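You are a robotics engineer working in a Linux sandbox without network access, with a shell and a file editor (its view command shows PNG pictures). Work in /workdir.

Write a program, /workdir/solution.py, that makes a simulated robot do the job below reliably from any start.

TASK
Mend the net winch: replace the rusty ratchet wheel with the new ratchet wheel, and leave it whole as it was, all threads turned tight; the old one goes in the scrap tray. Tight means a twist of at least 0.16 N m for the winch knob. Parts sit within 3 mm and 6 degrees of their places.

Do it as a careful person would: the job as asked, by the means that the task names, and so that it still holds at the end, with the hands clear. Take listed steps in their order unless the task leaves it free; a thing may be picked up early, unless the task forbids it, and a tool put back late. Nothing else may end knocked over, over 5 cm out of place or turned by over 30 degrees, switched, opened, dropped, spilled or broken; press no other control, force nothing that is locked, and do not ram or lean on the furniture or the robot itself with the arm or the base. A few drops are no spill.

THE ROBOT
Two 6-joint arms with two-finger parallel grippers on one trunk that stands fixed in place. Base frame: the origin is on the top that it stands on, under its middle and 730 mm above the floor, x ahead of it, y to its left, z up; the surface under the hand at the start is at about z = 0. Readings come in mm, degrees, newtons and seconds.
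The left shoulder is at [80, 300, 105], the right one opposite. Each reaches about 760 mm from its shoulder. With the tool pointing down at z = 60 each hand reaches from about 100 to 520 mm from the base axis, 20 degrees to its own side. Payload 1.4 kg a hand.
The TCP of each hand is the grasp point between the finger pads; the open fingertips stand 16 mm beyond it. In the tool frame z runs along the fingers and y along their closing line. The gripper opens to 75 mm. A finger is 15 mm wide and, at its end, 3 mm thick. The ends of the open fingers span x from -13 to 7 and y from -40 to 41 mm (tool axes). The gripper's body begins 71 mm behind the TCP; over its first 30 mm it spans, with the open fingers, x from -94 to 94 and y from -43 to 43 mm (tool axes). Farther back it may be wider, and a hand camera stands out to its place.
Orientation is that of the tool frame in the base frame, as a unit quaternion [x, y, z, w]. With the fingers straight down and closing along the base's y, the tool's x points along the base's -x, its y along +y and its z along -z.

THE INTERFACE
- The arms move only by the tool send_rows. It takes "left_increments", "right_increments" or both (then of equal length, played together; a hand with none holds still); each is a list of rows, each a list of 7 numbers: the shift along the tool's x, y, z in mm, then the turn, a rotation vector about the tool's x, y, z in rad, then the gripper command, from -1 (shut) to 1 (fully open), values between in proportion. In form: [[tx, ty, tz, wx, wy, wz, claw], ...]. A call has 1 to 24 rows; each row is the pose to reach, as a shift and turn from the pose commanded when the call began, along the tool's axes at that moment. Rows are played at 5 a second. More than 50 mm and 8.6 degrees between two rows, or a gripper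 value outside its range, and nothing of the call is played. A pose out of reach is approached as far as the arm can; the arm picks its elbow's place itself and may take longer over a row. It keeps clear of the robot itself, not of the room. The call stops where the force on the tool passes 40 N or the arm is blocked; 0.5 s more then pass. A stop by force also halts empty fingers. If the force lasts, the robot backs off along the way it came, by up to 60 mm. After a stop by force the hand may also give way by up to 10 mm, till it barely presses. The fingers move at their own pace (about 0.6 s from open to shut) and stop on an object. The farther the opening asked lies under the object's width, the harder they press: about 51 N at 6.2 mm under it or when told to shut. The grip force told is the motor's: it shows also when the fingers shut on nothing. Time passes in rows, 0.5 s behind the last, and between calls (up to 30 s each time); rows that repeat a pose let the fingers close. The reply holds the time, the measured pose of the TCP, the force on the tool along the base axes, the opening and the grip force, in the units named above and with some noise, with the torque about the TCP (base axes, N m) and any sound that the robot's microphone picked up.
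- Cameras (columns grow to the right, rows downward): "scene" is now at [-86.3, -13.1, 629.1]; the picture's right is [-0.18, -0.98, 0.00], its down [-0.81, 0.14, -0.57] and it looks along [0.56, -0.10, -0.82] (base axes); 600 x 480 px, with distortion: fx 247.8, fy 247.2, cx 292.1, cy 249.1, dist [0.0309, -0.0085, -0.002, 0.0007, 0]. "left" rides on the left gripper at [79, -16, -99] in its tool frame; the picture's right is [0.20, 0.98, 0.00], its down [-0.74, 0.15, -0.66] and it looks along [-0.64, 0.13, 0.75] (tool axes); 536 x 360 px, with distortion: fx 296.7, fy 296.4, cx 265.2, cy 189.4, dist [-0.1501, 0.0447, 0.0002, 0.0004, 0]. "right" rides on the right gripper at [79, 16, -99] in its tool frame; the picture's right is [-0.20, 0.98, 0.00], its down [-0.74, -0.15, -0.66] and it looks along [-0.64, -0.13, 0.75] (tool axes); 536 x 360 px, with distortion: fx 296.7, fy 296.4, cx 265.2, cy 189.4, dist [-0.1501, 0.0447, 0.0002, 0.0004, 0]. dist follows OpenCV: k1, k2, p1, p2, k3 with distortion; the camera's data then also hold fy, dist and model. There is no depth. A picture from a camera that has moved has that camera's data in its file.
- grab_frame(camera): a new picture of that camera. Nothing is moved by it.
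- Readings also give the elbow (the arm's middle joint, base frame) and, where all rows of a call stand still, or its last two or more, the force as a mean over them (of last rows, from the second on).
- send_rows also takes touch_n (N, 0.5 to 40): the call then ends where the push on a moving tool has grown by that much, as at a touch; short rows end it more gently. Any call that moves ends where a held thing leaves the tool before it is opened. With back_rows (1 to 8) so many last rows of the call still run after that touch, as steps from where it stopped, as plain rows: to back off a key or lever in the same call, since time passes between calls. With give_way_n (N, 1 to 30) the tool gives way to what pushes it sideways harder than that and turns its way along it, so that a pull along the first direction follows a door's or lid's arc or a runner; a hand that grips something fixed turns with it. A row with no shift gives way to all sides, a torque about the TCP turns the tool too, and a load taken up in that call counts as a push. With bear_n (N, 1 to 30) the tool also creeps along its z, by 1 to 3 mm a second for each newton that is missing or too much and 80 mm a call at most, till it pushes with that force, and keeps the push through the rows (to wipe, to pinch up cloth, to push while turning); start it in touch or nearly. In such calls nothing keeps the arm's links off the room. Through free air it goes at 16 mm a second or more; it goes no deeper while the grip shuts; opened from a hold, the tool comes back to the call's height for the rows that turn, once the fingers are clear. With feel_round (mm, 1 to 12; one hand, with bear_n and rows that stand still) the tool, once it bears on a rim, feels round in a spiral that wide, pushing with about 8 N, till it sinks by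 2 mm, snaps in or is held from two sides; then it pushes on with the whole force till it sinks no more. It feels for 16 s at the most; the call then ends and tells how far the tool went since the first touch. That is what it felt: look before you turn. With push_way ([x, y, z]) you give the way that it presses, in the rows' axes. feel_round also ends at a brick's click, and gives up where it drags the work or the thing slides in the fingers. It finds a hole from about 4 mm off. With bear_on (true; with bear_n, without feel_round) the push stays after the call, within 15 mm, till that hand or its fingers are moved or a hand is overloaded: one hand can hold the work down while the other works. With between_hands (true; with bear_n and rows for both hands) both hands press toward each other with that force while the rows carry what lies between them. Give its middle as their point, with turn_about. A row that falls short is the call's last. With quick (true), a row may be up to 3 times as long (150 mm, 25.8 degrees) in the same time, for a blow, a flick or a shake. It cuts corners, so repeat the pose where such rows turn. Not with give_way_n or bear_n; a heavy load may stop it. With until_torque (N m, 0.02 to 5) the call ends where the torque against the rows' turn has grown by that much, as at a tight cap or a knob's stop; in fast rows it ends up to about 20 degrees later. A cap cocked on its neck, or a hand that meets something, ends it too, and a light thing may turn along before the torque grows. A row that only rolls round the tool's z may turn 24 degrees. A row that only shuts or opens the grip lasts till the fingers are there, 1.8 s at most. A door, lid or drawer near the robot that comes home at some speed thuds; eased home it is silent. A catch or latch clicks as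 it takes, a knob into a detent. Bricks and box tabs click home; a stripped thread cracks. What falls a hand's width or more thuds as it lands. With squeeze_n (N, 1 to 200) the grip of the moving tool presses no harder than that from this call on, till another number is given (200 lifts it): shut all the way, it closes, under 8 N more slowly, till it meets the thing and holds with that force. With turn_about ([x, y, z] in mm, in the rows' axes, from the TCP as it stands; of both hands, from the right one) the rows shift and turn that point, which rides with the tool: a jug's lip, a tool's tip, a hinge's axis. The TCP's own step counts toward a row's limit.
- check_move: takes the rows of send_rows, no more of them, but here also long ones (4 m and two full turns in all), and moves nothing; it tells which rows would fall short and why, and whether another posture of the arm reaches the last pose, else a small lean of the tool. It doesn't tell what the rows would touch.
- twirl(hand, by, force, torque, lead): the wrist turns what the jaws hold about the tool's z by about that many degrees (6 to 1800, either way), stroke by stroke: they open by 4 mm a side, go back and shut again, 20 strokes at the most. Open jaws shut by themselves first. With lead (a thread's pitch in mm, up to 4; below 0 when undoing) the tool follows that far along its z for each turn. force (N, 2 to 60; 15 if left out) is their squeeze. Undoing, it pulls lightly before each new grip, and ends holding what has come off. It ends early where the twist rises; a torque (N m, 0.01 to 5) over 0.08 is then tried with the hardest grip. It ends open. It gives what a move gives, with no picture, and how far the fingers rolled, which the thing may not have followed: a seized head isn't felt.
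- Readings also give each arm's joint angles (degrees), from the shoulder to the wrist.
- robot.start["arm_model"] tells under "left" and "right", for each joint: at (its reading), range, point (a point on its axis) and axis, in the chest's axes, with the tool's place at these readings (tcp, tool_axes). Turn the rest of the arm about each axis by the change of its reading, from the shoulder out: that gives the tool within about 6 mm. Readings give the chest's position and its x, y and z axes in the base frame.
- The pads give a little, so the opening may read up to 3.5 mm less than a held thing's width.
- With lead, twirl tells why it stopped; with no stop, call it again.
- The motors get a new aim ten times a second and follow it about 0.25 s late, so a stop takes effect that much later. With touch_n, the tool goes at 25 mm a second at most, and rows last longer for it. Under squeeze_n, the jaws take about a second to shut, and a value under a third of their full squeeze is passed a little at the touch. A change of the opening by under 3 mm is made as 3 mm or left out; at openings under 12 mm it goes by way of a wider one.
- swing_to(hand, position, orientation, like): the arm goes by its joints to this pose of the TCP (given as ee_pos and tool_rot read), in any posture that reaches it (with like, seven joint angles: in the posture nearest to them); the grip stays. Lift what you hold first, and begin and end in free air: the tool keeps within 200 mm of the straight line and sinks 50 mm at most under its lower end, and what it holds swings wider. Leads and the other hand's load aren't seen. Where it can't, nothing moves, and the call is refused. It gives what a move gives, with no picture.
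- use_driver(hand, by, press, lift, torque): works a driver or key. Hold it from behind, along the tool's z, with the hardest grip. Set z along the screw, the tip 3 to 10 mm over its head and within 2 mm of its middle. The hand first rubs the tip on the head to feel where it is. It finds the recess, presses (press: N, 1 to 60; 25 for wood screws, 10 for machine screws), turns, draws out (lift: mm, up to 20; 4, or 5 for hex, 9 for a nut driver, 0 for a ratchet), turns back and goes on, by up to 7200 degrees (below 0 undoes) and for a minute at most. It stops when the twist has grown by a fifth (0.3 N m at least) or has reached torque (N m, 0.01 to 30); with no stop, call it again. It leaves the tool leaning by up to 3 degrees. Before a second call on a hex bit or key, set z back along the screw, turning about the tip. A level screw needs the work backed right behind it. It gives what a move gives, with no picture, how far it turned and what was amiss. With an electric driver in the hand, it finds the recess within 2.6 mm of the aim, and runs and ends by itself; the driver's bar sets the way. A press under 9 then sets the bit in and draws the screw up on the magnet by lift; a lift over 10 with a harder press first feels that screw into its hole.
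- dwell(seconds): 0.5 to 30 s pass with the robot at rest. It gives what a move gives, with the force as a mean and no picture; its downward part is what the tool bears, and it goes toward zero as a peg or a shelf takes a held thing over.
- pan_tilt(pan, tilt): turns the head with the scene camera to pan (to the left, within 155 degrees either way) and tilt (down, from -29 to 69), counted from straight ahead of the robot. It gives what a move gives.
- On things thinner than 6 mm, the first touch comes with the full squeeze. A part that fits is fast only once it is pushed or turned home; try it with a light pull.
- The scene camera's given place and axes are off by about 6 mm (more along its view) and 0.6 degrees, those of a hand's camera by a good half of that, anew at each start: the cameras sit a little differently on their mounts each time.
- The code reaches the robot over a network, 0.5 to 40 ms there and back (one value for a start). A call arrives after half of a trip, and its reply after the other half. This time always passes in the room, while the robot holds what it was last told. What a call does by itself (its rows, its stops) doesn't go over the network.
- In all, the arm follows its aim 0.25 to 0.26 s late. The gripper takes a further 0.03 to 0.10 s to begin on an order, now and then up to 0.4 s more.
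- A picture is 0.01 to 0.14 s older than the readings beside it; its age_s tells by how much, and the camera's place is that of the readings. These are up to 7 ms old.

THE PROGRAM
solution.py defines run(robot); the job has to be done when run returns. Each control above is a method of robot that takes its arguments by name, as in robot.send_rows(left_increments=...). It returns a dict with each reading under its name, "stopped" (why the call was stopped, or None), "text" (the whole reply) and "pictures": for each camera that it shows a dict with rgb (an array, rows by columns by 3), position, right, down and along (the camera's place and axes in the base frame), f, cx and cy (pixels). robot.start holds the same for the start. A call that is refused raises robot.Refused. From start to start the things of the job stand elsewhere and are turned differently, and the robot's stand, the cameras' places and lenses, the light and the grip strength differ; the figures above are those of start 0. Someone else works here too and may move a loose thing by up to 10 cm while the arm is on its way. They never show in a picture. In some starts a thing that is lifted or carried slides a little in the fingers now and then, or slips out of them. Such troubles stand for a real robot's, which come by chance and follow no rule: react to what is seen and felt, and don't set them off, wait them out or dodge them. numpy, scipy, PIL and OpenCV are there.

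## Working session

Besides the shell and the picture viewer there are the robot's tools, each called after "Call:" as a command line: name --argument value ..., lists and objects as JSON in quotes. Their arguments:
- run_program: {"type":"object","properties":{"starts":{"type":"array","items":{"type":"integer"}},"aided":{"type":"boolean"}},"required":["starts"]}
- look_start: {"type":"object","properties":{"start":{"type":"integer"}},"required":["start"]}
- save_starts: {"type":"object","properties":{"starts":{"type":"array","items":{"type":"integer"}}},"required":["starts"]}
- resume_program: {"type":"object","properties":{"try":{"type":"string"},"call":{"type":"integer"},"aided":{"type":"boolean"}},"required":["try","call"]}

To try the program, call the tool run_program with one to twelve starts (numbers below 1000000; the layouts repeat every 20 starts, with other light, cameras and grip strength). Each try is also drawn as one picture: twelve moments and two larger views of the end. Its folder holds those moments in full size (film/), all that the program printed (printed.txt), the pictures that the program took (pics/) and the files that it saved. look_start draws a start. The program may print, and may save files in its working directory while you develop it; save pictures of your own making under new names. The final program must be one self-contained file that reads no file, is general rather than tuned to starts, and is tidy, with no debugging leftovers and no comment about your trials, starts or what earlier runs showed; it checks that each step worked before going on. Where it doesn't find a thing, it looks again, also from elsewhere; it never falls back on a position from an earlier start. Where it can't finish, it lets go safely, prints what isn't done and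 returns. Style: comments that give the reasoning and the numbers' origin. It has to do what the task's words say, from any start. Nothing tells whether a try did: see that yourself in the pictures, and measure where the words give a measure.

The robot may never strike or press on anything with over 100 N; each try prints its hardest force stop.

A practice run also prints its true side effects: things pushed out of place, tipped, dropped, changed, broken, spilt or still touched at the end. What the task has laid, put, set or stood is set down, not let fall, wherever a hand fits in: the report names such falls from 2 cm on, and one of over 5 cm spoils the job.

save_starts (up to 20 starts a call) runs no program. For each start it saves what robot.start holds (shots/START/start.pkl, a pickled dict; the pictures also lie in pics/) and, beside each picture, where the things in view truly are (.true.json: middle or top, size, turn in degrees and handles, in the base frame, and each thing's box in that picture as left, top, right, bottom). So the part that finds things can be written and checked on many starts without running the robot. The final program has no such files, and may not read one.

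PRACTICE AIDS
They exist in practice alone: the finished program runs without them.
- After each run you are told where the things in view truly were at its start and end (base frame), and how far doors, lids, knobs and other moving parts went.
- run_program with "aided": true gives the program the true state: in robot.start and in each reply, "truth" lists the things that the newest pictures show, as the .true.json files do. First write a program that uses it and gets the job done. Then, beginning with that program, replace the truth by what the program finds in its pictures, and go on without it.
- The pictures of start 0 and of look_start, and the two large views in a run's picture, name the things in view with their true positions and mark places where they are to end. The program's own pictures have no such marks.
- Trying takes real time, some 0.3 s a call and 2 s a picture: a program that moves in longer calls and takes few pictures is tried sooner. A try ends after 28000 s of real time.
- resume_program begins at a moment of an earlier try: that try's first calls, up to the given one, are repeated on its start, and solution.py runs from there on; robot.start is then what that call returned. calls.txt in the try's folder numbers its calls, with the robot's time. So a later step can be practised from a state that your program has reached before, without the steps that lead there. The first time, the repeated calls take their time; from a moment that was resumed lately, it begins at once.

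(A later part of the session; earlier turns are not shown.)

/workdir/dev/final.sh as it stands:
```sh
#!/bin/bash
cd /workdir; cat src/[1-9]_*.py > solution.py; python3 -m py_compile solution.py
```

Call:
resume_program --try "048_start349" --call 68

```text
start 349: the program ran to its end; ended at 131 s after 0 calls; force stops 0; side effects: winch drum is still touched; picture: runs/053_start349/film.png
truly, at the start (base frame, mm): winch plate middle [250.0, -89.0, 71.0], turned -89.0 degrees; new ratchet wheel middle [203.0, -342.0, 21.0], turned -127.0 degrees; strap drum middle [250.0, -69.0, 77.0], turned -89.0 degrees; winch crank middle [250.0, -104.0, 117.0], turned -89.0 degrees; winch knob middle [250.0, -69.0, 122.0], turned -89.0 degrees; rusty ratchet wheel middle [250.0, -69.0, 45.0], turned -89.0 degrees; winch scrap top [288.0, 120.0, 15.0], turned -90.0 degrees; blue lead middle [383.0, 370.0, 3.0]; yellow lead middle [383.0, 430.0, 3.0]; winch repair board middle [338.0, -125.0, 5.0], turned -90.0 degrees; blue plug middle [213.0, 354.0, 7.0], turned 90.0 degrees; blue plug middle [213.0, 386.0, 7.0], turned 90.0 degrees; red lead middle [383.0, 490.0, 3.0]; scrap tray middle [288.0, 120.0, 25.0], turned -90.0 degrees; winch leaflet middle [623.0, -145.0, 133.0], turned -93.0 degrees
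truly, at the end (base frame, mm): winch plate middle [250.0, -89.0, 71.0], turned -89.0 degrees; new ratchet wheel middle [203.0, -342.0, 21.0], turned -127.0 degrees; strap drum middle [250.0, -69.0, 140.0], turned -89.0 degrees; winch crank middle [250.0, -105.0, 178.0], turned -89.0 degrees; winch knob middle [403.0, -223.0, 18.0], turned 13.0 degrees; rusty ratchet wheel middle [250.0, -68.0, 45.0], turned -89.0 degrees; winch scrap top [288.0, 120.0, 15.0], turned -90.0 degrees; winch repair board middle [338.0, -125.0, 5.0], turned -90.0 degrees; scrap tray middle [288.0, 120.0, 25.0], turned -90.0 degrees; winch leaflet middle [623.0, -145.0, 133.0], turned -93.0 degrees; blue plug middle [213.0, 354.0, 7.0], turned 90.0 degrees
None ['stopped', 'text', 'clock', 'left_ee_pos', 'left_tool_rot', 'left_force', 'left_wrist_torque', 'left_opening', 'left_grip_force', 'left_joint angles', 'left_elbow', 'chest position', 'chest axes', 'head pan, tilt', 'pictures', 'arm_model']
clock: 130.8 | left_ee_pos: [254.1, -67.3, 142.6] | left_tool_rot: [0.51, 0.807, -0.171, 0.244] | left_force: [1.9, -2.2, -2.4] | left_wrist_torque: [0.17, 0.06, -0.06] | left_opening: 54.9 | left_grip_force: 45.0 | left_joint angles: [61.0, 9.4, 0.0, 94.4, 41.7, 86.4, -2.5] | left_elbow: [91.2, 244.9, 365.0] | head pan, tilt: [-22.6, 59.6]
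```

```bash
cd /workdir && dev/final.sh; cmp solution.py old/solution_044.py && echo same
```

```text
same
```

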